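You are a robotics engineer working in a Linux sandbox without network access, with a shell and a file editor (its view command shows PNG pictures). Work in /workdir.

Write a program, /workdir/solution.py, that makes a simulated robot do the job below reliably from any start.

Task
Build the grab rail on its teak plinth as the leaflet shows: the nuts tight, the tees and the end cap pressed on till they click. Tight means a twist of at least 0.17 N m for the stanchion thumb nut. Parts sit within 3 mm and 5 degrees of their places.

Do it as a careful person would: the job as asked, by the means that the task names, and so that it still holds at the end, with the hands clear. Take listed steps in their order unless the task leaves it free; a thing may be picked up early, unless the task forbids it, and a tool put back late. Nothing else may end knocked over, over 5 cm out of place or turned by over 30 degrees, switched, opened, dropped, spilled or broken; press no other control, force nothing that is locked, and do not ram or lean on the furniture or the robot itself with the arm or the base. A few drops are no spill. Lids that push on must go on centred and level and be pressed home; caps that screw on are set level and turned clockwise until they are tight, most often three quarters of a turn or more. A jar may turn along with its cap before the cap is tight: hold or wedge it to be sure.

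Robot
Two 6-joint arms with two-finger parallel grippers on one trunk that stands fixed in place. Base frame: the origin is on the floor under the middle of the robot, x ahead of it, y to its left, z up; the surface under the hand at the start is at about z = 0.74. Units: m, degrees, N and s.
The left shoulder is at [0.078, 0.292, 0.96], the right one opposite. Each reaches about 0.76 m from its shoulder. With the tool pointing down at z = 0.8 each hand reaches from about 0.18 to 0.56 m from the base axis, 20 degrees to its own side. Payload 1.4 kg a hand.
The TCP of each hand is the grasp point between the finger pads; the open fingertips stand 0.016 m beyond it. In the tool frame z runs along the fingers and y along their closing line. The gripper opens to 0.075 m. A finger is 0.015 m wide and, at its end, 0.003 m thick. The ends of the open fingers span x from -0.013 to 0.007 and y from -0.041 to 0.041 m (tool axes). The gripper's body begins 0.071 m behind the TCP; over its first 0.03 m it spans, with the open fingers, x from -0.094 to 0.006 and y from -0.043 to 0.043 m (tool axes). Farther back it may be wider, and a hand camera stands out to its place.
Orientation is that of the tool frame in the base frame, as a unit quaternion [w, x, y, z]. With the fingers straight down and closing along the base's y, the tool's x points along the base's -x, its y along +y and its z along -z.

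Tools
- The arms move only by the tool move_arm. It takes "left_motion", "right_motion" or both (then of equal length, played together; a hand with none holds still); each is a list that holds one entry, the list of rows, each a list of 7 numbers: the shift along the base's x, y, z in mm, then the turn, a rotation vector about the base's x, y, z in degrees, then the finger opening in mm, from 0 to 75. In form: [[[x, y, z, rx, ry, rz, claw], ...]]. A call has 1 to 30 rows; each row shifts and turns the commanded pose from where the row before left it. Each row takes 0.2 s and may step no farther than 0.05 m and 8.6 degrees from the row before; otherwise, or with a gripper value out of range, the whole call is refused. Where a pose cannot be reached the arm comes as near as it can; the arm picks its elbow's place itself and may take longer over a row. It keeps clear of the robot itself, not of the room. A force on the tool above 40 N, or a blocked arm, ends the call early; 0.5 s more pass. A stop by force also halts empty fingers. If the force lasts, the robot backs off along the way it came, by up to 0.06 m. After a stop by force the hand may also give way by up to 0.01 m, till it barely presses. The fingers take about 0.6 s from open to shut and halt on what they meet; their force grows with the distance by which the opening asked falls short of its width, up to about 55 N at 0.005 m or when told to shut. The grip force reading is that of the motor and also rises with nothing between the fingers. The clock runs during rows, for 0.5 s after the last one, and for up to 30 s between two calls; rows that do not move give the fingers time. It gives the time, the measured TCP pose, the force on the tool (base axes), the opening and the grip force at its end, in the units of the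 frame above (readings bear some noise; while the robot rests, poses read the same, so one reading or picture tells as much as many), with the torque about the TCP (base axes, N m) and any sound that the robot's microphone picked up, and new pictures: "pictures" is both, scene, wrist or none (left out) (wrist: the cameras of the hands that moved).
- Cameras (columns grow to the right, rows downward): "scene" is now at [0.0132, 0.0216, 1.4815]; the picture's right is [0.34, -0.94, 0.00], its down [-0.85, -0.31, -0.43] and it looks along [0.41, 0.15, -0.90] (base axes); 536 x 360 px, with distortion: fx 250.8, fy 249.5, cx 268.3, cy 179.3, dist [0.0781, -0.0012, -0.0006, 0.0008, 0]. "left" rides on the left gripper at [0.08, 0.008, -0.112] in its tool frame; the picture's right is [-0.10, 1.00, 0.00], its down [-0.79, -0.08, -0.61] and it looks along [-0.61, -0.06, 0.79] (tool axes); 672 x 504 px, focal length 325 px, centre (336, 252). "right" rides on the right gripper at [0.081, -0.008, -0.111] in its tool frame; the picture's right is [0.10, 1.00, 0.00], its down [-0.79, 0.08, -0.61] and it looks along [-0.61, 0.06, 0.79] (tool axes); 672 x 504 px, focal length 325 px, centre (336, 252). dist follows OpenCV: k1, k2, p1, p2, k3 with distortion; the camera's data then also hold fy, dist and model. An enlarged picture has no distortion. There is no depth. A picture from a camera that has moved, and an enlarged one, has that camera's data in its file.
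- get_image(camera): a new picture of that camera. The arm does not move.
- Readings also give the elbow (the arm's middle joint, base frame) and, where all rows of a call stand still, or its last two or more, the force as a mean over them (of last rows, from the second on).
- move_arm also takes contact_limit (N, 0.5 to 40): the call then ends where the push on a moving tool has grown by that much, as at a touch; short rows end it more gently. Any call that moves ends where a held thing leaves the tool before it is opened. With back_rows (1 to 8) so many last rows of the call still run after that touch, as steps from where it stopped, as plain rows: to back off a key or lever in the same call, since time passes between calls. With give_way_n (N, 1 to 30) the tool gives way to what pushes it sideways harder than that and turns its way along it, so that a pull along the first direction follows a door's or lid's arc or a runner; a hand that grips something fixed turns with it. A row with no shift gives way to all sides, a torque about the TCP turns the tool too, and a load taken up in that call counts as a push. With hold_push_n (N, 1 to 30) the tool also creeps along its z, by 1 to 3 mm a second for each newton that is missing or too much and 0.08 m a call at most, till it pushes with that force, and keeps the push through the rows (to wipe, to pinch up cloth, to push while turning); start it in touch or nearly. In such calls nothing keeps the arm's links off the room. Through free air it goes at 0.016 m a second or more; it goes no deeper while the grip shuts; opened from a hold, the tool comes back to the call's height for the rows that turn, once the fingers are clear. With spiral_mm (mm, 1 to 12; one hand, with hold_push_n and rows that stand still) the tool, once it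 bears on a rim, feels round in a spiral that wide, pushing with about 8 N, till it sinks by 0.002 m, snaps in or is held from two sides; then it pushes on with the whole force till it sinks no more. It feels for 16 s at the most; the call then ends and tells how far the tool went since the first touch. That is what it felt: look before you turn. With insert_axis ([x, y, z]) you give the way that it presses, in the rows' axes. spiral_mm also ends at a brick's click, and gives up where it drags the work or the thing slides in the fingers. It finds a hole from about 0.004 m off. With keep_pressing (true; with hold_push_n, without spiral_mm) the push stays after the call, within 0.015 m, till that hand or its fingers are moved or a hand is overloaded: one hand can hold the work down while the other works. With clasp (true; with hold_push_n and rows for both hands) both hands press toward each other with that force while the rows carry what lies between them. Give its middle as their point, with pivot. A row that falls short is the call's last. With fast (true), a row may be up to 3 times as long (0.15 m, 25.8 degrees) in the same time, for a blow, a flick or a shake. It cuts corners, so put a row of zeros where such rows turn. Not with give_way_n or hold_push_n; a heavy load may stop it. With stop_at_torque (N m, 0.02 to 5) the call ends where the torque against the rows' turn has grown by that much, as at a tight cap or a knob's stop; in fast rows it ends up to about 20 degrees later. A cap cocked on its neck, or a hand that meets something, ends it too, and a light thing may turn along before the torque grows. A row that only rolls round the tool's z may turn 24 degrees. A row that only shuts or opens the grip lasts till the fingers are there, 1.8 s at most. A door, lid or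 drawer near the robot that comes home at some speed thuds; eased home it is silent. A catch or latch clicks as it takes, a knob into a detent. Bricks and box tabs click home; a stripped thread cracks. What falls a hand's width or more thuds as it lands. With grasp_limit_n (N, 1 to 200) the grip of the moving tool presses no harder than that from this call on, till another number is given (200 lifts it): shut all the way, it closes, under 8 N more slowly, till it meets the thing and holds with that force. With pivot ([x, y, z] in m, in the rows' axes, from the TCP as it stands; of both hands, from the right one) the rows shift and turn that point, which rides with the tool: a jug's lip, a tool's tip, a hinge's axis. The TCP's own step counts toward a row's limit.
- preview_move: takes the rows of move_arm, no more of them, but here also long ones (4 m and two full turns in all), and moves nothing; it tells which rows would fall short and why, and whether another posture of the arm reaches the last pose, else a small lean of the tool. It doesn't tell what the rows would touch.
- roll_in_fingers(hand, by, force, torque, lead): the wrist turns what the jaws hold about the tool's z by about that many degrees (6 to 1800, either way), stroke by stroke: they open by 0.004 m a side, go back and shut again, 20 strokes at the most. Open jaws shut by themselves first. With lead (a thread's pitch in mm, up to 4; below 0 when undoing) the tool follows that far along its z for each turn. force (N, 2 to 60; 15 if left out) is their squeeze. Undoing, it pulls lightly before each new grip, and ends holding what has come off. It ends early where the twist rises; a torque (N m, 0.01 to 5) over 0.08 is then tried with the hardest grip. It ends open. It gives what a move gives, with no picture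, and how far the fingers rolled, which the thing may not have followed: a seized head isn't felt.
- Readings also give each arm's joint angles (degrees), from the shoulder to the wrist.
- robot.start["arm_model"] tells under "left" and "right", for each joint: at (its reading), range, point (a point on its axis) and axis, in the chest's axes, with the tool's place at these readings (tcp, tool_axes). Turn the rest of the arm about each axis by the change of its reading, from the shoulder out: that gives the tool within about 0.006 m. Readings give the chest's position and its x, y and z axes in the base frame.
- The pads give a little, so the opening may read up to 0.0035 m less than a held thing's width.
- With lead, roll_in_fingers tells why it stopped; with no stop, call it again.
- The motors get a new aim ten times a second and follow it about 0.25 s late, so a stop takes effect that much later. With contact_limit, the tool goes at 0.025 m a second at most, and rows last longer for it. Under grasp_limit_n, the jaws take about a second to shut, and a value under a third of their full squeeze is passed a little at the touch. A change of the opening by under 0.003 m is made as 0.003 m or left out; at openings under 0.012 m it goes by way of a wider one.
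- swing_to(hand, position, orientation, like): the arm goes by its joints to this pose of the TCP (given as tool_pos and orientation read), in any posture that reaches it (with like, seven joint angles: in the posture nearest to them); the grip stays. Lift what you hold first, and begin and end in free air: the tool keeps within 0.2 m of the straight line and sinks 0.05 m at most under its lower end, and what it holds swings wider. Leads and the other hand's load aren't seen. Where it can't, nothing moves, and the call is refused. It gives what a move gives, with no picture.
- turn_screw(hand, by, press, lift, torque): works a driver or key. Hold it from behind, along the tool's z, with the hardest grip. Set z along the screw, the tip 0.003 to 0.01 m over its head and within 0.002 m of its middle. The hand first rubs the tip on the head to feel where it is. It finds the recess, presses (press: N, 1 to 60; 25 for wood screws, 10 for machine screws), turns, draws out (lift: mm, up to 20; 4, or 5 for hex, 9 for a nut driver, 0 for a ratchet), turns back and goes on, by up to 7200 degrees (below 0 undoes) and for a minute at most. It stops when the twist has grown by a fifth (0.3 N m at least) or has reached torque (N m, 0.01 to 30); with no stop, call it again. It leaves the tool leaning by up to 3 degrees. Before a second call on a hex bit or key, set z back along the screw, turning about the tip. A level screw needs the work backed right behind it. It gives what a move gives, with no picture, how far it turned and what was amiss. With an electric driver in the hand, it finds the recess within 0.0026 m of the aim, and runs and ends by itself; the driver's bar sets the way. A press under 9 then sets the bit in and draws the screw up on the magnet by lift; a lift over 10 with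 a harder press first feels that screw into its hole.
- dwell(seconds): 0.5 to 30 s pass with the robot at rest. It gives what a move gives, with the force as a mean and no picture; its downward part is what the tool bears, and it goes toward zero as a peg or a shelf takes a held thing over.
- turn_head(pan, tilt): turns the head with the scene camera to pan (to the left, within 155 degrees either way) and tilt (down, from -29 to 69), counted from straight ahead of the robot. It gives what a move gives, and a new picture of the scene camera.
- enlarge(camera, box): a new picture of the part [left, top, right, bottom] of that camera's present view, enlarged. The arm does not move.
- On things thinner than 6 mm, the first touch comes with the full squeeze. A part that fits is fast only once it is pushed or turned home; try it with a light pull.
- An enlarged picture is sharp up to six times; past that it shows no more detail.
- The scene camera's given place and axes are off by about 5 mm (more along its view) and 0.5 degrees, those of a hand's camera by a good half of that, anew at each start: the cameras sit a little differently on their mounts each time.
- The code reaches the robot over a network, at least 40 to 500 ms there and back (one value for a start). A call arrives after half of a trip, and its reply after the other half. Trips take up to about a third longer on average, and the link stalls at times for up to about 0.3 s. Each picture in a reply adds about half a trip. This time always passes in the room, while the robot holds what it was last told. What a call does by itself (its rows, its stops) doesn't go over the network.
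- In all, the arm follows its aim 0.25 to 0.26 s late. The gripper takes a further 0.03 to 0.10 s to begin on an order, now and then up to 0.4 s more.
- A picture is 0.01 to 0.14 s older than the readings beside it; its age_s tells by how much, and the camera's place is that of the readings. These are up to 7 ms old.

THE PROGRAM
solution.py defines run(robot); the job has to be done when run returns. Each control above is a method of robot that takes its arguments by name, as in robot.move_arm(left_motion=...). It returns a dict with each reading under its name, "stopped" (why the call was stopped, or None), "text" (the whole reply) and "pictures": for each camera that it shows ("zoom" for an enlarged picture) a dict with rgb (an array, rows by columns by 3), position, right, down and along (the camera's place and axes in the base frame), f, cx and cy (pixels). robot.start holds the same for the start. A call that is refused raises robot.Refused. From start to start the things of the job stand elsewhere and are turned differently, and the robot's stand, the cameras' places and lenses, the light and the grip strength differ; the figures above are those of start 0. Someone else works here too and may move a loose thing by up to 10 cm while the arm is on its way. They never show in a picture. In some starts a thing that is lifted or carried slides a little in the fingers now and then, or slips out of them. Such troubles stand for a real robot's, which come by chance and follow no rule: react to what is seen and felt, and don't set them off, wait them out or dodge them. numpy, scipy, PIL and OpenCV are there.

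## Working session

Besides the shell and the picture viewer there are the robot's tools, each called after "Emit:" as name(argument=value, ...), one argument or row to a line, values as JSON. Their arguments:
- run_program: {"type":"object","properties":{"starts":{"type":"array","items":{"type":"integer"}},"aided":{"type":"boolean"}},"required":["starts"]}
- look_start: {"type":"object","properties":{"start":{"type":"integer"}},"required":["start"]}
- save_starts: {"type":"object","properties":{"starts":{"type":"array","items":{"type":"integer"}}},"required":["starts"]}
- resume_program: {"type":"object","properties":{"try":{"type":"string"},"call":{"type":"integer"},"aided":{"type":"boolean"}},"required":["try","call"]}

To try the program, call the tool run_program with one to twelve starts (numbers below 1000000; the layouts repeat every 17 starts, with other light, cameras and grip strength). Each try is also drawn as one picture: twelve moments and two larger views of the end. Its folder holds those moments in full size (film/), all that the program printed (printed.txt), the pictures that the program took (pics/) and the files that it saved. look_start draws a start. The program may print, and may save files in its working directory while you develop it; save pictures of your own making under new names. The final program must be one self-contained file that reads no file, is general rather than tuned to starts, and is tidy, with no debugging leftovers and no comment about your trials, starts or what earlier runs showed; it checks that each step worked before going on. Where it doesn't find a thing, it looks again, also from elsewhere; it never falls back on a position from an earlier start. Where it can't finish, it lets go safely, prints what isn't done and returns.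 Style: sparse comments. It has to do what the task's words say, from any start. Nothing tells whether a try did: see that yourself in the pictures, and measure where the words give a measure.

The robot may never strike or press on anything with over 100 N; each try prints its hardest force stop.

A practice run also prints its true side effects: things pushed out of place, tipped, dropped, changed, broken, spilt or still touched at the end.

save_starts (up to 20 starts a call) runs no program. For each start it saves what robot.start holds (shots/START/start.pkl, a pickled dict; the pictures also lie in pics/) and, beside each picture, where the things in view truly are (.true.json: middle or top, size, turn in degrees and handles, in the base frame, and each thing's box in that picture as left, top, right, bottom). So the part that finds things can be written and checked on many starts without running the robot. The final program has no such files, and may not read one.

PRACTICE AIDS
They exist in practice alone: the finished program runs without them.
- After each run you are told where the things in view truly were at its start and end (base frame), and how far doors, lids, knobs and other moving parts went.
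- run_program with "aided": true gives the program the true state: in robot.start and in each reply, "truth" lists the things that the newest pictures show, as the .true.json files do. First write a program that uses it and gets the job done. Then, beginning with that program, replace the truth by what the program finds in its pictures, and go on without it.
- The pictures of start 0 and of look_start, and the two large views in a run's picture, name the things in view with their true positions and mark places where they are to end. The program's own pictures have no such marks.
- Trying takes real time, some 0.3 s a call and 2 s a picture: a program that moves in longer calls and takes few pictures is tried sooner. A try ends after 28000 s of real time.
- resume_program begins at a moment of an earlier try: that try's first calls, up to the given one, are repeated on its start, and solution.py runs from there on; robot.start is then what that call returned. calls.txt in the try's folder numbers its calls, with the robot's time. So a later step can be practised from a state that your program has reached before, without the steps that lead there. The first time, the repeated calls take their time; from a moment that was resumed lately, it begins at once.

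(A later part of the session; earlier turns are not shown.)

```bash
cd /workdir && cat src/f_sight.py src/f_survey.py
```

```text
# ---------------------------------------------------------------- seeing with the hands

def spread(shift_mm, height_mm, tilt_deg, turn_deg):
    return np.array([shift_mm * MM, shift_mm * MM, height_mm * MM, tilt_deg * DEG, tilt_deg * DEG, turn_deg * DEG])


def level_frame(T, shape):
    """A frame in a thing's middle with the base's axes."""
    return pose(apply(T, shape.middle))


def turned(T, shape, degrees):
    middle = level_frame(T, shape)
    return middle @ turn(EZ, degrees) @ inv(middle) @ T


def resting(kind, T):
    """The way of lying that is nearest to a pose, and the period of its turn."""
    return max(kind.rests, key=lambda rest: rest[0][2, :3] @ T[2, :3])


def fullest(fits):
    """The fit with the most edge points found and the fewest missed; the first where they are about equal."""
    return max(fits, key=lambda fit: fit.count * (1.5 - 0.5 / max(fit.share, 0.1)) + (fit is fits[0]))


class Calibrator:
    """A Kalman filter over both arms' calibration and the plinth's place, fed with views of the plinth."""

    def __init__(self, arms):
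        self.arms, self.views = arms, {arm: 0 for arm in arms}
        self.place = np.zeros(3)
        self.covariance = np.diag(np.r_[CALIBRATION_SPREAD, CALIBRATION_SPREAD, 0, 0, 0] ** 2)

    def forget_place(self, T, shift_mm, turn_deg):
        self.place = np.r_[T[:2, 3], heading(T[:3, 0]) * DEG]
        self.covariance[-3:], self.covariance[:, -3:] = 0, 0
        self.loosen(shift_mm, turn_deg)

    def loosen(self, shift_mm, turn_deg):
        self.covariance[-3:, -3:] += np.diag(np.array([shift_mm * MM, shift_mm * MM, turn_deg * DEG]) ** 2)

    def update(self, arm, fit):
        """Takes in a view; gives the plinth's most likely pose in that camera."""
        size = len(CALIBRATION)
        own = np.r_[np.arange(size) + size * self.arms.index(arm), -3, -2, -1]
        prior = np.r_[self.arms[0].calibration, self.arms[1].calibration, self.place]

        def error(x):
            E = inv(fit.seen) @ inv(arm.camera(x[:size])) @ pose((*x[-3:-1], TABLE), rot(EZ * x[-1]))
            return np.r_[E[:3, 3], rotvec(E[:3, :3])]

        state = prior
        for _ in range(3 if self.views[arm] < 3 else 1):
            e = error(state[own])
            H = np.zeros((6, len(prior)))
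            H[:, own] = np.array([(error(state[own] + d) - e) / 1e-5 for d in np.eye(len(own)) * 1e-5]).T
            joints = H[:, own[:6]]
            noise = fit.covariance + joints @ joints.T * (0.08 * DEG) ** 2 + np.diag(spread(0.4, 0.4, 0.12, 0.08) ** 2)
            surprise = -e - H @ (prior - state)
            if self.views[arm] >= 3 and surprise @ np.linalg.solve(H @ self.covariance @ H.T + noise, surprise) > 30:
                self.loosen(50, 20)
                noise = 4 * noise
            total = H @ self.covariance @ H.T + noise
            gain = np.linalg.solve(total, H @ self.covariance).T
            state = prior + gain @ surprise
        self.covariance = self.covariance - gain @ H @ self.covariance
        self.arms[0].calibration, self.arms[1].calibration, self.place = state[:size], state[size:-3], state[-3:]
        self.views[arm] += 1
        return fit.seen @ twist(-fit.covariance @ np.linalg.solve(total, surprise))

    def plinth(self):
        return pose((*self.place[:2], TABLE), rot(EZ * self.place[2]))


class Sight:
    """Measures things in the hand cameras' pictures."""

    def __init__(self, body, world):
        self.body, self.world, self.calibrator = body, world, Calibrator(body.arms)
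        self.sights = [EX, EZ]

    def blockers(self, skip):
        self.world.settle()
        found = [(thing.shape, thing.pose, (-0.5 if thing.name in ('plinth', 'rest') or thing.seat is not None else 1.5) * MM)
                 for thing in self.world.things if thing not in skip]
        for arm in self.body.arms:
            found += [(shape, arm.tool() @ T, 2 * MM) for shape, T in hand_parts(arm, arm.width)[:3]]
        return found + [(ROBOT_PLATE, FLAT, 5 * MM)]

    def plinth(self, arm, view, reach=25 * MM, learn=True):
        """Measures the plinth with all that is mounted on it, searching within reach if it is not where it was.

        Unless it is to learn from it, it only places the view by the plinth."""
        plinth, mounted = self.world.plinth, self.world.mounted()
        blockers, frame = self.blockers([plinth, *mounted]), self.calibrator.plinth()
        parts = [(PLINTH, FLAT)] + [(thing.shape, thing.seat) for thing in mounted]
        rough = self.calibrator.views[arm] < 3
        spreads = spread(15, 10, 3, 4) if rough else spread(6, 2.5, 0.6, 2)
        fit = None if rough else Fit(view, frame, parts, spreads, (5, 3, 1.5, 1), blockers)
        if rough or fit.share < 0.62:
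            frame = slide(view, PLINTH, [frame @ turn(EZ, a) for a in np.arange(-5, 6, 2.5)], reach, blockers)[0][1]
            other = Fit(view, frame, parts, spreads, (25, 16, 10, 6, 4, 2.5, 1.5, 1) if rough else (8, 4, 2.5, 1.5, 1), blockers)
            fit = other if rough or other.share > fit.share else fit
        if fit.share < (0.42 if fit.count > 120 else 0.5) or fit.count < 30:
            return False
        if not learn:
            view.pose = plinth.pose @ inv(fit.seen)
            return True
        seen = self.calibrator.update(arm, fit)
        view.pose = arm.camera()
        plinth.pose = view.pose @ seen
        self.world.settle()
        return True

    def loose(self, view, thing, reach, turn_deg):
        """Measures a thing that lies about where it is thought to."""
        blockers, period = self.blockers([thing]), resting(thing.kind, thing.pose)[1]
        step = min(10, 2.5 * MM / thing.shape.radius / DEG)
        count = int(min(turn_deg, period / 2) / step)
        poses, fits = [turned(thing.pose, thing.shape, step * k) for k in range(-count, count + 1)], []
        for shape in (NUT, NUT.plain) if thing.name == 'nut' else (thing.shape,):
            for _, T in slide(view, shape, poses, reach, blockers)[:2]:
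                frame = level_frame(T, shape)
                fit = Fit(view, frame, [(shape, inv(frame) @ T)], spread(4, 1.5, 0.4, 6 if period else 1e-3), (3, 2, 1.2, 0.8), blockers)
                fits.append((fit.share, fit.count, fit.pose @ inv(frame) @ T))
        share, count, T = max(fits, key=lambda item: item[0])
        if share < 0.4 or count < 12:
            return False
        # The tube's ends hardly show from so near.
        thing.pose = T @ shift(y=(inv(T) @ thing.pose)[1, 3] * (thing.name == 'tube'))
        return True

    def seated(self, view, thing, offsets=((0, 0, 0),)):
        """Measures a mounted thing, trying these offsets (mm) from its seat; gives its pose on the plinth, or None."""
        shape, blockers, plinth = thing.shape, self.blockers([thing]), self.world.plinth.pose
        fits = []
        for offset in offsets:
            T = plinth @ shift(*np.multiply(offset, MM)) @ thing.seat
            frame = level_frame(T, shape)
            fit = Fit(view, frame, [(shape, inv(frame) @ T)], spread(0.8, 2, 1, 1e-3 if thing.name == 'nut' else 3), (2.5, 1.5, 0.8), blockers)
            fits.append((fit.share, fit.count, inv(plinth) @ fit.pose @ inv(frame) @ T))
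        share, count, T = max(fits, key=lambda item: item[0])
        return T if share > 0.5 and count > 8 else None

    def held(self, arm, view):
        """Measures how a thing sits in the fingers, where it may have slid or turned. The tube only shows that from the side."""
        thing, tool = arm.load, arm.tool()
        if thing.name == 'tube':
            return True
        frame, blockers = tool @ shift(z=6 * MM), self.blockers([thing])
        part = [(thing.shape, inv(frame) @ tool @ thing.grip)]
        small = thing.shape.radius < 30 * MM
        spreads = np.array([3 * MM, 1.5 * MM, 1.5 * MM, 0.7 * DEG, (1 if small else 2.5) * DEG, (0.5 if small else 2) * DEG])
        fit = Fit(view, frame, part, spreads, (3, 1.5, 0.8), blockers)
        if fit.share < thing.share - 0.06:
            slips = [shift(x * MM, 0, z * MM) @ turn(EY, tip) for x, z, tip in itertools.product((-5, 0, 5), (0, 5, 10), (0, -9, 9))]
            for slip in slips[::3] if small else slips:
                other = Fit(view, frame @ slip, part, spreads * (1, 1, 2, 1, 2, 2), (6, 4, 2.5, 1.5, 0.8), blockers)
                fit = other if other.share > fit.share + 0.04 and other.count > 0.7 * fit.count else fit
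                if fit.share > thing.share:
                    break
        if fit.share < 0.5 or fit.count < 8:
            return False
        thing.grip, thing.share = inv(tool) @ fit.pose @ part[0][1], fit.share
        self.world.settle()
        return True

    def rod(self, view, tube, y, across, reach):
        """Searches for the tube across its axis in one direction, turning it about its point y, and then along it (mm)."""
        axis, blockers = tube.pose[:3, 1], self.blockers([tube])
        normal = np.cross(across, axis) / norm(np.cross(across, axis))
        frame = pose(apply(tube.pose, (0, y * MM, 0)), np.c_[np.cross(axis, normal), axis, normal])
        seat, spreads = inv(frame) @ tube.pose, np.array([3 * MM, 2 * MM if reach else 1e-6, 1e-6, 1e-6, 1e-6, 1.5 * DEG])

        def best(starts, shapes):
            return fullest([Fit(view, frame @ start, [(shape, seat)], spreads, (3, 2, 1.2, 0.8), blockers) for shape in shapes for start in starts])

        for shifts, tips in (((0, -4, 4), (0, -2, 2)), (range(-8, 9, 4), range(-12, 13, 2) if reach else range(-4, 5, 2))):
            fit = best([shift(x * MM, 0.1) @ turn(EZ, tip) @ shift(y=-0.1) for x in shifts for tip in tips], [TUBE] if reach else TUBE_LOOKS)
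            if fit.share > 0.62:
                break
        frame = fit.pose
        fit = best([shift(y=along * MM) for along in sorted(range(-reach, reach + 1, 4), key=abs)], [fit.parts[0][0]])
        return fit.pose @ seat if fit.share > 0.45 and fit.count > 12 else None

    def watched(self, arm, view):
        """Measures the tube in one hand in a picture of the other, in the direction that the view before could not tell."""
        tube = arm.load
        sight = (apply(tube.pose, (0, -220 * MM, 0)) - view.pose[:3, 3]) * (1, 0, 1)
        sight /= norm(sight)
        self.sights = [self.sights[int(abs(sight @ self.sights[1]) < 0.92)], sight]
        T = self.rod(view, tube, -220, self.sights[0] if abs(sight @ self.sights[0]) < 0.92 else np.cross(sight, EY), 20 * int(sight[0] > 0.6))
        if T is not None:
            tube.grip = inv(arm.tool()) @ T
            self.world.settle()
        return T is not None

    def in_tees(self, view, tube):
        """Measures how far in the tube lies, and how it is turned in the left tee."""
        blockers, frame = self.blockers([tube]), self.world.plinth.pose @ shift(0, 100 * MM, RAIL_HEIGHT * MM)
        seat, spreads = inv(frame) @ tube.pose, np.array([MM, 2 * MM, 1e-6, 1e-6, 1e-6, 0.7 * DEG])
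        fit = fullest([Fit(view, frame @ turn(EZ, yaw) @ shift(y=y * MM), [(shape, seat)], spreads, (3, 2, 1.2, 0.8), blockers)
                       for shape in TUBE_LOOKS for y in (0, -4, 4) for yaw in (0, -1.5, 1.5, -3, 3)])
        if fit.share < 0.42 or fit.count < 12:
            return False
        tube.pose = fit.pose @ seat
        tube.seat = inv(self.world.plinth.pose) @ tube.pose
        return True


# ---------------------------------------------------------------- seeing with the head

AREA = np.array([[0.14, -0.53], [0.92, 0.55]])
# For each sort: how many there are, its colour, the width of its stoutest part (mm) and the least area that shows (mm2).
LOOKS = {'pad': (2, 'dark', 33, 1500), 'stanchion': (2, 'grey', 23, 1800), 'tube': (1, 'grey', 13, 2600), 'grip': (1, 'warm', 23, 2000),
         'nut': (4, 'gold', 11, 150), 'tee': (2, 'grey', 13, 600), 'cap': (1, 'dark', 17, 400)}


def disc(size):
    return cv2.getStructuringElement(cv2.MORPH_ELLIPSE, (size, size))


def blobs(mask, close, open_, least):
    """The patches of a mask as lists of pixels, largest first."""
    mask = cv2.morphologyEx(mask.astype(np.uint8), cv2.MORPH_CLOSE, disc(close))
    _, labels, stats, _ = cv2.connectedComponentsWithStats(cv2.morphologyEx(mask, cv2.MORPH_OPEN, disc(open_)))
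    return [np.nonzero(labels == k) for k in 1 + np.argsort(-stats[1:, 4]) if stats[k, 4] >= least]


def scene_tiles(robot, pan):
    """Enlarged pictures of the table, matched in exposure."""
    whole = View(robot.turn_head(pan=pan, tilt=58)['pictures']['scene'])
    views = []
    for x, y in itertools.product(zip((0.13, 0.44), (0.45, 0.93)), zip((-0.54, -0.19, 0.18), (-0.17, 0.20, 0.56))):
        uv = np.clip(whole.project(apply(inv(whole.pose), list(itertools.product(x, y, [TABLE])))), 0, whole.size)
        views.append(View(robot.enlarge(camera='scene', box=[*map(int, uv.min(0)), *map(math.ceil, uv.max(0))])['pictures']['zoom']))
    return whole, views


class Survey:
    """Finds the table, the things on it and what else is in the way, in pictures of the scene camera."""

    def __init__(self, whole, views, world):
        for view in views:
            uv = np.stack(np.meshgrid(np.arange(0, view.size[0], 8), np.arange(0, view.size[1], 8)), -1)
            view.rgb *= np.median((whole.sample((uv - view.centre) / view.f * whole.f + whole.centre) + 3) / (view.sample(uv) + 3), (0, 1))
        self.true_up(views)
        self.top = top = overhead(views, *AREA, TABLE + 10 * MM)
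        self.eye, self.things = top.pose[:3, 3], []
        self.hidden = [(ROBOT_PLATE, FLAT, 3 * MM)] + [(shape, T, 5 * MM) for arm in world.arms for shape, T, _ in world.arm_shapes(arm, arm.q, arm.claw)]
        self.hidden += [(arm.load.shape, arm.load.pose, 5 * MM) for arm in world.arms if arm.load]
        self.open = top.valid.copy()
        for shape, T, _ in self.hidden:
            self.open &= ~self.cover(shape, T, 4 if shape is ROBOT_PLATE else 8)
        self.sort_colours()
        self.corner = self.find_corner()
        x, y = np.moveaxis(top.places[..., :2] - self.corner, -1, 0)
        self.open &= (x > -12 * MM) & (y < 12 * MM) & (x < 0.69)
        self.find_plinth(world.mounted())
        self.find_leaflet()
        self.find_parts('tube')
        self.find_parts('grip')
        self.find_rest()
        for name in ('pad', 'stanchion', 'nut', 'tee', 'cap'):
            self.find_parts(name)
        self.clutter = [self.prism(blob) for blob in blobs(self.open & ~self.colour['table'] & (x > 12 * MM) & (y < -12 * MM), 9, 13, 500)]

    @staticmethod
    def true_up(views):
        """Turns the camera so that the dark plate of the robot itself shows where it is."""
        front, half, height = ROBOT_PLATE.high
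        top = overhead(views, (front - 0.025, -half - 0.025), (front + 0.02, half + 0.025), height)
        grey = np.log(cv2.GaussianBlur(top.rgb, (0, 0), 1).mean(-1) + 20)
        ahead = np.median([np.diff(np.median(band, 0))[5:].argmax() + 5.5 - 25 for band in np.array_split(grey[130:-130], 9)])
        sides = [np.diff(np.median(strip[:45, 3:12], 1)).argmin() + 0.5 - 25 for strip in (grey, grey[::-1])]
        eye, edge = top.pose[:3, 3], np.array([front, 0, height])
        seen = edge + np.array([ahead, (sides[1] - sides[0]) / 2 if abs(sum(sides)) < 12 else 0, 0]) * MM - eye
        for view in views:
            view.pose[:3, :3] = rot(np.cross(seen, edge - eye) / norm(seen) ** 2) @ view.pose[:3, :3]

    def cover(self, shape, T, grow=3):
        """The pixels that a shape covers, grown by so many."""
        mask = np.zeros(self.top.valid.shape, np.uint8)
        for solid in shape.solids:
            uv = self.top.project(apply(inv(self.top.pose) @ T, solid.points))
            hull = cv2.convexHull(np.clip(uv, -5000, 5000).round().astype(np.int32))
            cv2.fillConvexPoly(mask, hull, 1)
            cv2.polylines(mask, [hull], True, 1, 2 * grow + 1)
        return mask > 0

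    def sort_colours(self):
        """Colours are judged against that of the green table top."""
        red, green, blue = np.moveaxis(np.log(cv2.GaussianBlur(self.top.rgb, (0, 0), 1.2) + 8), -1, 0)
        tint = np.stack([red - green, blue - green, green])
        pallor = (tint[0] + np.maximum(tint[1], np.median(tint[1]) - 0.15))
        low, high = np.percentile(pallor[self.open], (6, 22))
        u, v, w = tint - np.median(tint[:, self.open & (pallor > low) & (pallor < high)], 1)[:, None, None]
        grey = (u + v > 0.11) & (u > 0.03) & (u < 0.27) & (v > -0.02) & (v < 0.24)
        gold = (v < -0.2 - 0.6 * u) & (u > 0.05)
        gold |= (cv2.dilate(cv2.erode(np.uint8(gold), disc(3)), disc(41)) > 0) & (u > 0.05) & (u < 0.25) & (v < 0.12) & (w > 0.1)
        self.colour = dict(table=np.hypot(u, v) < 0.075, grey=grey, dark=grey & (w < -0.5), white=grey & (w > -0.1), gold=gold,
                           warm=(u > 0.35) & ~gold, wood=(u > 0.23) & ~gold)

    def find_corner(self):
        """The table's near left corner; where the robot hides the near edge, the far one tells."""
        table = cv2.erode(np.uint8(self.colour['table'] & self.open), disc(5))
        if table.sum() < 50000:
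            raise Missing('the table is not to be seen')
        near, far = self.on_level((0, np.flatnonzero(table.sum(0) > 120)[[0, -1]]), TABLE)[:, 0] + (3 * MM, 2 * MM)
        left = self.on_level((np.flatnonzero(table.sum(1) > 120)[:1], 0), TABLE)[0, 1] + 2 * MM
        return np.array([near if near > 0.205 or far > 0.9 else far - 0.715, left])

    def on_level(self, pixels, height):
        rays = self.top.places[pixels] - self.eye
        return self.eye + rays * (height - self.eye[2]) / rays[:, 2:]

    def match(self, name, poses, reach, parts=()):
        """The best of these poses of a thing, slid and fitted to the picture, with the share of its outline that shows."""
        shape = NUT.plain if name == 'nut' else KINDS[name].shape
        blockers = self.hidden + [(thing.shape, thing.pose, -0.5 * MM) for thing in self.things]
        fits = []
        for _, T in slide(self.top, shape, poses, reach, blockers)[:3]:
            frame = level_frame(T, shape)
            fit = Fit(self.top, frame, [(other, inv(frame) @ T @ seat) for other, seat in [(shape, FLAT), *parts]],
                      spread(4, 0.01, 0.01, 6), (5, 3, 2, 1.5), blockers)
            fits.append((fit.share, fit.pose @ inv(frame) @ T))
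        return max(fits, key=lambda item: item[0])

    def keep(self, name, T):
        self.things.append(Thing(name, T))
        self.open &= ~self.cover(KINDS[name].shape, T, 7 if name == 'leaflet' else 3)

    def find_plinth(self, mounted):
        patches = blobs(self.colour['warm'] & self.open, 7, 45, 4000)
        for patch in sorted(patches, key=lambda patch: patch[1].mean())[:2]:
            middle = self.on_level(patch, TABLE + PLINTH_TOP * MM).mean(0)
            share, T = self.match('plinth', [pose((*middle[:2], TABLE)) @ turn(EZ, a) for a in range(-40, 41, 2)], 55 * MM,
                                  [(thing.shape, thing.seat) for thing in mounted])
            if share > 0.5:
                self.keep('plinth', T)
                for thing in mounted:
                    self.keep(thing.name, T @ thing.seat)
                    self.things[-1].seat = thing.seat
                # Things may also lie on the plinth.
                free = self.cover(Shape([Solid(box((-68, 68), (-136, 136), (22, 23)))]), T, 0) & (~self.colour['wood'] | self.colour['gold'])
                for shape, seat in [(Shape(PLINTH.solids[1:]), FLAT), (ROBOT_PLATE, inv(T))] + [(thing.shape, thing.seat) for thing in mounted]:
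                    free &= ~self.cover(shape, T @ seat, 4)
                self.open |= free
                return
        raise Missing('the plinth is not to be seen')

    def find_leaflet(self):
        for patch in blobs(self.colour['white'] & self.open, 25, 31, 20000)[:1]:
            P = self.on_level(patch, TABLE)
            corner = P[np.argmin(P[:, 0] - 0.6 * P[:, 1])]
            share, T = self.match('leaflet', [pose(corner) @ turn(EZ, a) @ shift(0.096, -0.21) for a in np.arange(-21, 22, 1.5)], 30 * MM)
            if share > 0.4:
                self.keep('leaflet', T)

    def find_rest(self):
        wood = self.colour['wood'] & self.open
        for thing in self.things:
            if thing.name in ('tube', 'grip') and thing.pose[2, 3] > TABLE + 20 * MM and thing.seat is None:
                wood |= self.cover(thing.shape, thing.pose)
        for patch in blobs(wood, 21, 45, 5000)[:1]:
            share, T = self.match('rest', [pose(self.on_level(patch, TABLE).mean(0)) @ turn(EZ, a) for a in range(-40, 41, 2)], 35 * MM)
            if share > 0.35:
                self.keep('rest', T)

    def support(self, name, patch):
        """The height of what a thing lies on: the plinth, the wooden rest or the table."""
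        x, y, _ = np.abs(apply(inv(self.things[0].pose), self.on_level(patch, TABLE + 30 * MM).mean(0)))
        if x < 72 * MM and y < 140 * MM:
            return TABLE + PLINTH_TOP * MM
        beside = np.zeros(self.open.shape, np.uint8)
        beside[patch] = 1
        beside = (cv2.dilate(beside, disc(25)) > beside) & self.open
        if name in ('tube', 'grip') and self.colour['wood'][beside].mean() > 0.2:
            return TABLE + (11.5 if name == 'tube' else 13) * MM
        return TABLE

    def find_parts(self, name):
        kind, (count, colour, width, least) = KINDS[name], LOOKS[name]
        for _ in range(2):
            found = []
            if sum(thing.name == name for thing in self.things) < count:
                for patch in blobs(self.colour[colour] & self.open, 9 if colour == 'grey' else 5, width, least)[:10]:
                    found += self.try_patch(kind, patch)
            if found: note('   part', name, sorted(round(f[0], 2) for f in found)[::-1])
            found = [T for score, T in sorted(found, key=lambda item: -item[0]) if score > 0.25]
            for T in found:
                same = [thing for thing in self.things if thing.name == name]
                if len(same) < count and all(norm(thing.middle - apply(T, kind.shape.middle)) > 22 * MM for thing in same):
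                    self.keep(name, T)
            if not found:
                break

    def try_patch(self, kind, patch):
        """Scores and poses of a thing that may account for a patch, one for each way it can lie."""
        shape, P = kind.shape, self.on_level(patch, TABLE + 15 * MM)
        extent = np.linalg.norm(P - P.mean(0), axis=1).max()
        if not 0.4 * shape.radius < extent < 2.5 * shape.radius + 40 * MM or P[:, 1].mean() < self.corner[1] - 0.9:
            return []
        floor, step, found = self.support(kind.name, patch), min(12, 4 * MM / shape.radius / DEG), []
        mask, lengthwise = self.colour[LOOKS[kind.name][1]] & self.open, np.linalg.svd(P - P.mean(0), full_matrices=False)[2][0]
        for rest, period in kind.rests:
            middle = apply(rest, shape.middle)
            place = self.on_level(patch, floor + middle[2]).mean(0) - middle[2] * EZ
            poses = [pose(place) @ turn(EZ, a) @ shift(*-middle[:2]) @ rest for a in np.arange(0, period + 1e-6, step)]
            poses = [T for T in poses if kind.name != 'tube' or abs(T[:3, 1] @ lengthwise) > 0.98]
            share, T = self.match(kind.name, poses, min(60 * MM, 8 * MM + max(0.35 * shape.radius, extent - 0.6 * shape.radius)))
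            inside = self.cover(shape, T, 0) & ~self.cover(ROBOT_PLATE, FLAT)
            filled = (mask[inside].sum() + (~self.colour['table'] & self.open)[inside].sum()) / (2 * inside.sum() + 1)
            found.append((share * filled * (1 - mask[self.cover(shape, T, 7) & ~self.cover(shape, T, 2)].mean()) ** 2, T))
        return found

    def prism(self, patch):
        """An unknown thing as an obstacle; one that is large and white is taken for a tall card."""
        P = self.on_level(patch, TABLE + 15 * MM)[:, :2]
        hull = cv2.convexHull(P.astype(np.float32))[:, 0]
        tall = self.colour['white'][patch].sum() > 5000 and P[:, 0].max() > self.corner[0] + 0.45
        return Shape([Solid([(*point, TABLE + z) for point in cv2.approxPolyDP(hull, 2 * MM, True)[:, 0] for z in (0, 0.27 if tall else 0.04)])])
```

```bash
cd /workdir && cat src/g_hands.py
```

```text
# ---------------------------------------------------------------- moving things

PARK = np.array([0, -55, 138, 8, 90, 0]) * DEG


class Move:
    """An arm and a grasp that take a thing to a place."""

    def __init__(self, arm, grasp, place):
        self.arm, self.grasp, self.place = arm, grasp, place


def drawn_back(T, distance):
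    return T @ shift(z=-distance)


class Hands(Body):
    def __init__(self, robot):
        super().__init__(robot)
        self.world = World(self.arms)
        self.sight = Sight(self, self.world)

    def other(self, arm):
        return self.right if arm is self.left else self.left

    def wake(self):
        """Folds both arms out of the scene camera's view; a hand that stands out to the side is lifted in over the stair rail."""
        for arm in self.arms:
            high = np.array([0, -35, 80, 0, 90, 0]) * DEG
            over = [arm.q + np.array([0, -18, 0, -25, 0, 0]) * DEG, np.r_[arm.q[0], high[1:]], high] if arm.q[0] < -10 * DEG else []
            self.follow(arm, over + [PARK])
            self.regain_step(arm)

    def travel(self, arm, q):
        if not arm.in_step:
            self.regain_step(arm)
        self.follow(arm, self.world.route(arm, q), rest=1)

    def park(self, arm, fold=0):
        q = PARK + np.array([0, 0, 0, fold, 0, 0]) * DEG
        if np.abs(arm.q - q).max() > 3 * DEG and not arm.busy:
            self.travel(arm, q)

    def lines(self, goals, length):
        """Joint paths on which the tools go straight, by at most that many mm a row."""
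        moves = {arm: gap(arm.tool(), T) for arm, T in goals.items()}
        count = max(math.ceil(max(norm(d[:3]) / (length * MM), norm(d[3:]) / (5 * DEG), 1)) for d in moves.values())
        paths = {arm: arm.solve(np.array([moved(arm.tool(), d * k / count) for k in range(1, count + 1)])) for arm, d in moves.items()}
        for arm, path in paths.items():
            if arm.room(path).min() < 0.5:
                raise Failed(f'the {arm.name} arm cannot reach')
        return paths

    def glide(self, arm, T, length=15):
        self.play({arm: arm.lead(self.lines({arm: T}, length)[arm])})

    def run_up(self, arm, T, way, again=False):
        """Comes to a pose along a way, with each joint on the side of its play on which going on will keep it.

        Done again, it makes up for the lag that the joints have shown so far."""
        q, behind = arm.solve(np.array([T, shift(*(-8 * MM * way)) @ T]))
        if arm.room(np.array([q, behind])).min() < 0.5:
            raise Failed(f'the {arm.name} arm cannot reach')
        if not again:
            arm.sides, arm.lag, arm.run_ups = np.where(np.abs(q - behind) > 0.02 * DEG, np.sign(q - behind), 1), np.zeros(6), 0
        run = arm.sides * np.maximum(np.abs(q - behind), 0.6 * DEG)
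        aim, back = arm.aims(q, arm.sides) + arm.lag, arm.aims(q - run, -arm.sides) + arm.lag
        first = np.linspace(arm.aim, back, 2 + int(norm(gap(arm.tool(), T)[:3]) / (12 * MM)))[1:]
        self.play({arm: np.vstack([first, back, aim - np.outer([0.9, 0.65, 0.4, 0.2, 0.07, 0], run)])})
        arm.motion, arm.run_ups = arm.sides.copy(), arm.run_ups + 1
        arm.lag = arm.lag + (q - arm.middle()) / (arm.run_ups + 0.4)
        lag_log(arm, 0)
        note('   run', arm.run_ups, gap(T, arm.tool())[:3] / MM, np.round((q - arm.middle()) * arm.sides / DEG * 100))

    def advance(self, arm, T, length=4):
        """Goes on after a run-up."""
        path, start = self.lines({arm: T}, length)[arm], arm.middle()
        path = np.vstack([path[:-1], (np.vstack([start, path])[-2] + 2 * path[-1]) / 3, path[-1]])
        aims = arm.aims(path, np.sign(path[-1] - start)) + arm.lag
        self.play({arm: np.where(np.abs(path[-1] - start) > 0.3 * DEG, aims, arm.aim + path - start)})

    def strain(self, arm, T, force):
        """The aims at which the arm's soft joints press with a force, and without a twist, where the tool stands at T."""
        q = arm.solve(T)
        give = arm.jacobian(q, T[:3, 3])[:3].T @ force / STIFFNESS
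        return arm.aims(q, np.clip(give / DEAD_BAND, -1, 1)) + give

    def set_claw(self, arm, opening, squeeze=200):
        arm.claw = opening
        self.play({arm: arm.aim[None]}, grasp_limit_n=squeeze)

    def rise(self, arm, height, along=EZ):
        """Lifts the hand, tipping it where the wrist has no more room."""
        q = arm.solve(shift(*(height * along)) @ arm.tool())
        if arm.room(q) > 1:
            self.glide(arm, shift(*(height * along)) @ arm.tool(), 12)
        elif not np.isnan(q).any():
            self.follow(arm, [np.clip(q, arm.limits[0] + 2 * DEG, arm.limits[1] - 2 * DEG)], length=12)
        else:
            self.follow(arm, [arm.middle() - np.array([0, height / 0.6, 0, 0, 0, 0])], length=12)

    def take_view(self, arm, views, obstacles):
        """Goes to the cheapest of the views (cost, target, tool orientation, height in the picture, distance) that it can."""
        for _, target, R, height, distance in sorted(views, key=lambda view: view[0]):
            sight = arm.mount[:3, :3] @ np.array([0, -height, 1]) / math.hypot(height, 1)
            T = shift(*(target - R[:3, :3] @ (arm.mount[:3, 3] + distance * sight))) @ R
            q = arm.solve(T)
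            if T[2, 3] > TABLE + 0.11 and arm.room(q) > 7 and self.world.clearance(arm, q, arm.claw, obstacles)[0] > 22 * MM:
                self.travel(arm, q)
                return True
        return False

    def calibrate(self, arm):
        """Looks at the plinth from several sides to learn where the arm truly is."""
        world, side = self.world, 1 if arm is self.left else -1
        self.park(self.other(arm))
        for swing, pitch, lean in ((0, 5, 0), (60, 5, 0), (25, 30, -20), (-60, 5, 0), (-10, 15, 25)):
            target = apply(world.plinth.pose, (0, side * 30 * MM, PLINTH_TOP * MM))
            bearing = heading(target - arm.points[0])
            views = [(2 * (1 - ease) + abs(tip) / 20 + abs(distance - 0.25) * 10, target,
                      turn(EZ, bearing + side * swing * ease) @ turn(EX, side * lean * ease) @ pointing(EY, pitch + tip), 0.38, distance)
                     for ease, tip, distance in itertools.product((1, 0.7, 0.4, 0), (0, -12, 12, -24, 24), (0.25, 0.22, 0.28))]
            if self.take_view(arm, views, world.obstacles(arm)):
                self.sight.plinth(arm, self.look(arm), 35 * MM)
        if self.sight.calibrator.views[arm] < 3:
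            raise Failed(f'the {arm.name} hand does not find the plinth')

    def moves(self, thing, start, places, arms, lift=30 * MM * EZ, lean=70, margins=(5.5, 3.5, 2), accept=None):
        """The best move of a thing from a pose to one of the places (pose, cost), where the tool may lean so far; or None."""
        found = grasps(thing.kind, start)
        if not found or not places:
            return None
        tools, costs = np.array([grasp.tool for grasp in found]), np.array([grasp.cost for grasp in found])
        ends = np.array([T for T, _ in places])[:, None] @ tools
        upright = ends[..., 2, 2] < -math.cos(lean * DEG)
        up, options, poses = shift(z=4 * MM), [], {}
        for arm in (arm for arm in arms if not arm.busy):
            taking = arm.solve(np.stack([up @ start @ tools, drawn_back(start @ tools, 45 * MM), shift(z=22 * MM) @ start @ tools], -3))
            usable = np.flatnonzero((arm.room(taking).min(-1) > 2) & upright.any(0))
            if len(usable):
                T = ends[:, usable]
                giving = arm.solve(np.stack([up @ T, drawn_back(T, 30 * MM), shift(*lift) @ T], -3))
                room = arm.room(giving).min(-1) * upright[:, usable]
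                cost = (costs[usable] + np.array([c for _, c in places])[:, None] + (10 / np.maximum(room, 1)) ** 1.5
                        + (8 / arm.room(taking[usable]).min(-1)) ** 1.5 + (giving[..., 0, 5] / 3) ** 2 + (taking[usable, 0, 5] / 3) ** 2)
                options += [(cost[p, g], arm, usable[g], p, taking[usable[g]], giving[p, g]) for p, g in zip(*np.nonzero(room > 4))]
                poses[arm] = self.world.obstacles(arm, [thing], alone=not self.other(arm).busy)
        options.sort(key=lambda option: option[0])
        known, accepted = {}, {}

        def clearance(arm, q, opening):
            key = arm, np.round(q[0] / (0.7 * DEG)).tobytes()
            if key not in known:
                known[key] = self.world.clearance(arm, q, opening, poses[arm], most=8 * MM).min()
            return known[key]

        for margin in margins:
            for _, arm, g, p, taking, giving in options:
                grasp = found[g]
                if clearance(arm, taking, grasp.opening) < margin * MM:
                    continue
                if clearance(arm, giving, grasp.width + 8) < min(margin, 4) * MM:
                    continue
                if accept and p not in accepted:
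                    accepted[p] = accept(places[p][0])
                if accepted.get(p, True):
                    return Move(arm, grasp, places[p][0])
        return None

    def approach(self, arm, thing, grasp):
        """Brings the open hand over a thing and measures it; False if it is not where it was thought to be."""
        self.park(self.other(arm))
        obstacles = self.world.obstacles(arm)
        T = thing.pose @ grasp.tool
        arm.claw = max(grasp.opening, 50)
        over = apply(thing.pose, thing.shape.points)[:, 2].max() - apply(T, FINGERTIPS)[:, 2].min()
        views = [arm.solve(drawn_back(T, over + distance * MM)) for distance in (65, 50, 35, 25)]
        views = [q for q in views if arm.room(q) > 2]
        if not views:
            raise Failed(f'no place from which to look at the {thing.name}')
        self.travel(arm, views[int(np.argmax(self.world.clearance(arm, views, arm.claw, obstacles, most=20 * MM)))])
        before = thing.pose
        if not self.sight.loose(self.look(arm), thing, 22 * MM, 180 if thing.name == 'tee' else 20):
            raise Missing(f'the {thing.name} is not where it was')
        change = gap(before @ grasp.tool, thing.pose @ grasp.tool)
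        return norm(change[:3]) < 6 * MM and norm(change[3:]) < 6 * DEG

    def pick(self, arm, thing, grasp):
        """Pinches a thing that the hand has approached, and lifts it a little."""
        arm.claw = grasp.opening
        T = thing.pose @ grasp.tool
        over = apply(thing.pose, thing.shape.points)[:, 2].max() - apply(T, FINGERTIPS)[:, 2].min() + 7 * MM
        over /= -T[2, 2]
        self.run_up(arm, drawn_back(T, over), T[:3, 2])
        for _ in range(3):
            if not self.sight.loose(self.look(arm), thing, 6 * MM, 5):
                raise Missing(f'the {thing.name} is not where it was')
            T = thing.pose @ grasp.tool
            miss = norm(gap(arm.tool(), drawn_back(T, over))[:3])
            if miss > 2 * MM:
                self.run_up(arm, drawn_back(T, over), T[:3, 2], again=True)
            if miss < 5 * MM:
                break
        self.advance(arm, T, 5)
        note('pick', thing.name, gap(T, arm.tool())[:3] / MM, arm.force, arm.q / DEG)
        if norm(gap(arm.tool(), T)[:3]) > 2.5 * MM:
            self.run_up(arm, T, T[:3, 2], again=True)
            note('pick again', gap(T, arm.tool())[:3] / MM, arm.force)
        if norm(gap(arm.tool(), T)[:3]) > 4 * MM:
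            raise Failed(f'the fingers do not get round the {thing.name}')
        self.set_claw(arm, 0, thing.kind.squeeze)
        if abs(arm.width + 1 - grasp.width) > 4:
            raise Missing(f'the fingers did not close on the {thing.name}')
        grip = inv(arm.tool()) @ thing.pose
        pinch = inv(grasp.tool)
        grip[1, 3] = pinch[1, 3]
        arm.load, arm.weight, thing.grip, thing.seat, thing.share = thing, thing.kind.weight, grip, None, 0.8
        self.rise(arm, 22 * MM)
        if not self.holds(arm) or not self.sight.held(arm, self.look(arm)):
            raise Missing(f'the {thing.name} is not in the fingers as it should be')

    def holds(self, arm):
        return arm.load is not None and arm.width > arm.load.kind.pinches[0][2] - 6

    def release(self, arm, extra=9):
        thing, tool = arm.load, arm.tool()
        thing.pose, arm.load = tool @ thing.grip, None
        self.set_claw(arm, min(75, arm.width + extra + 1))

    def measure(self, arm, load=True, eye=None):
        """Sees the plinth, and the thing in the hand, in one picture of that hand or of the eye."""
        eye = eye or arm
        view = self.look(eye)
        if not self.sight.plinth(eye, view, learn=eye is arm):
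            raise Missing('the plinth is not where it was')
        see = self.sight.held if eye is arm else self.sight.watched
        if arm.load and not (self.holds(arm) and (not load or see(arm, view))):
            raise Missing(f'the {arm.load.name} is not in the fingers as it should be')
        return view

    def tool_for(self, arm, seat, offset=(0, 0, 0)):
        """The tool pose that puts its load at a seat on the plinth, shifted by an offset in mm."""
        return self.world.plinth.pose @ shift(*np.multiply(offset, MM)) @ seat @ inv(arm.load.grip)

    def line_up(self, arm, seat, way, distance, points, eye=None, within=1.0 * MM):
        """Brings the held thing to a distance (mm) from its seat, back along a way, with its points in line with their places."""
        for attempt in range(4):
            self.run_up(arm, self.tool_for(arm, seat, way * distance), -self.world.plinth.pose[:3, :3] @ way, attempt > 0)
            self.measure(arm, eye=eye)
            error = apply(inv(self.world.plinth.pose) @ arm.load.pose, points) - apply(seat, points)
            note('line_up', attempt, error.ravel() / MM, gap(inv(self.world.plinth.pose) @ arm.load.pose, seat)[3:] / DEG)
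            if np.linalg.norm(error - np.outer(error @ way, way), axis=1).max() < within * (1 + attempt / 3):
                break

    def height_over(self, arm, seat, way=EZ):
        self.world.settle()
        return ((inv(self.world.plinth.pose) @ arm.load.pose)[:3, 3] - seat[:3, 3]) @ way / MM

    def wiggle(self, arm, T, way, radius):
        """Moves the tool from side to side of a pose, in a spiral."""
        u = np.cross(way, EX if abs(way[0]) < 0.7 else EZ)
        s = np.linspace(0, 1, 26)
        ring = radius * np.sqrt(s) * np.exp(1j * 2 * math.pi * 3.2 * np.sqrt(s))
        offsets = [z.real * u + z.imag * np.cross(way, u) for z in (*ring, ring[-1] / 2, 0j)]
        aims = arm.lead(arm.solve(np.array([shift(*offset) @ T for offset in offsets])))
        self.play({arm: aims})
```

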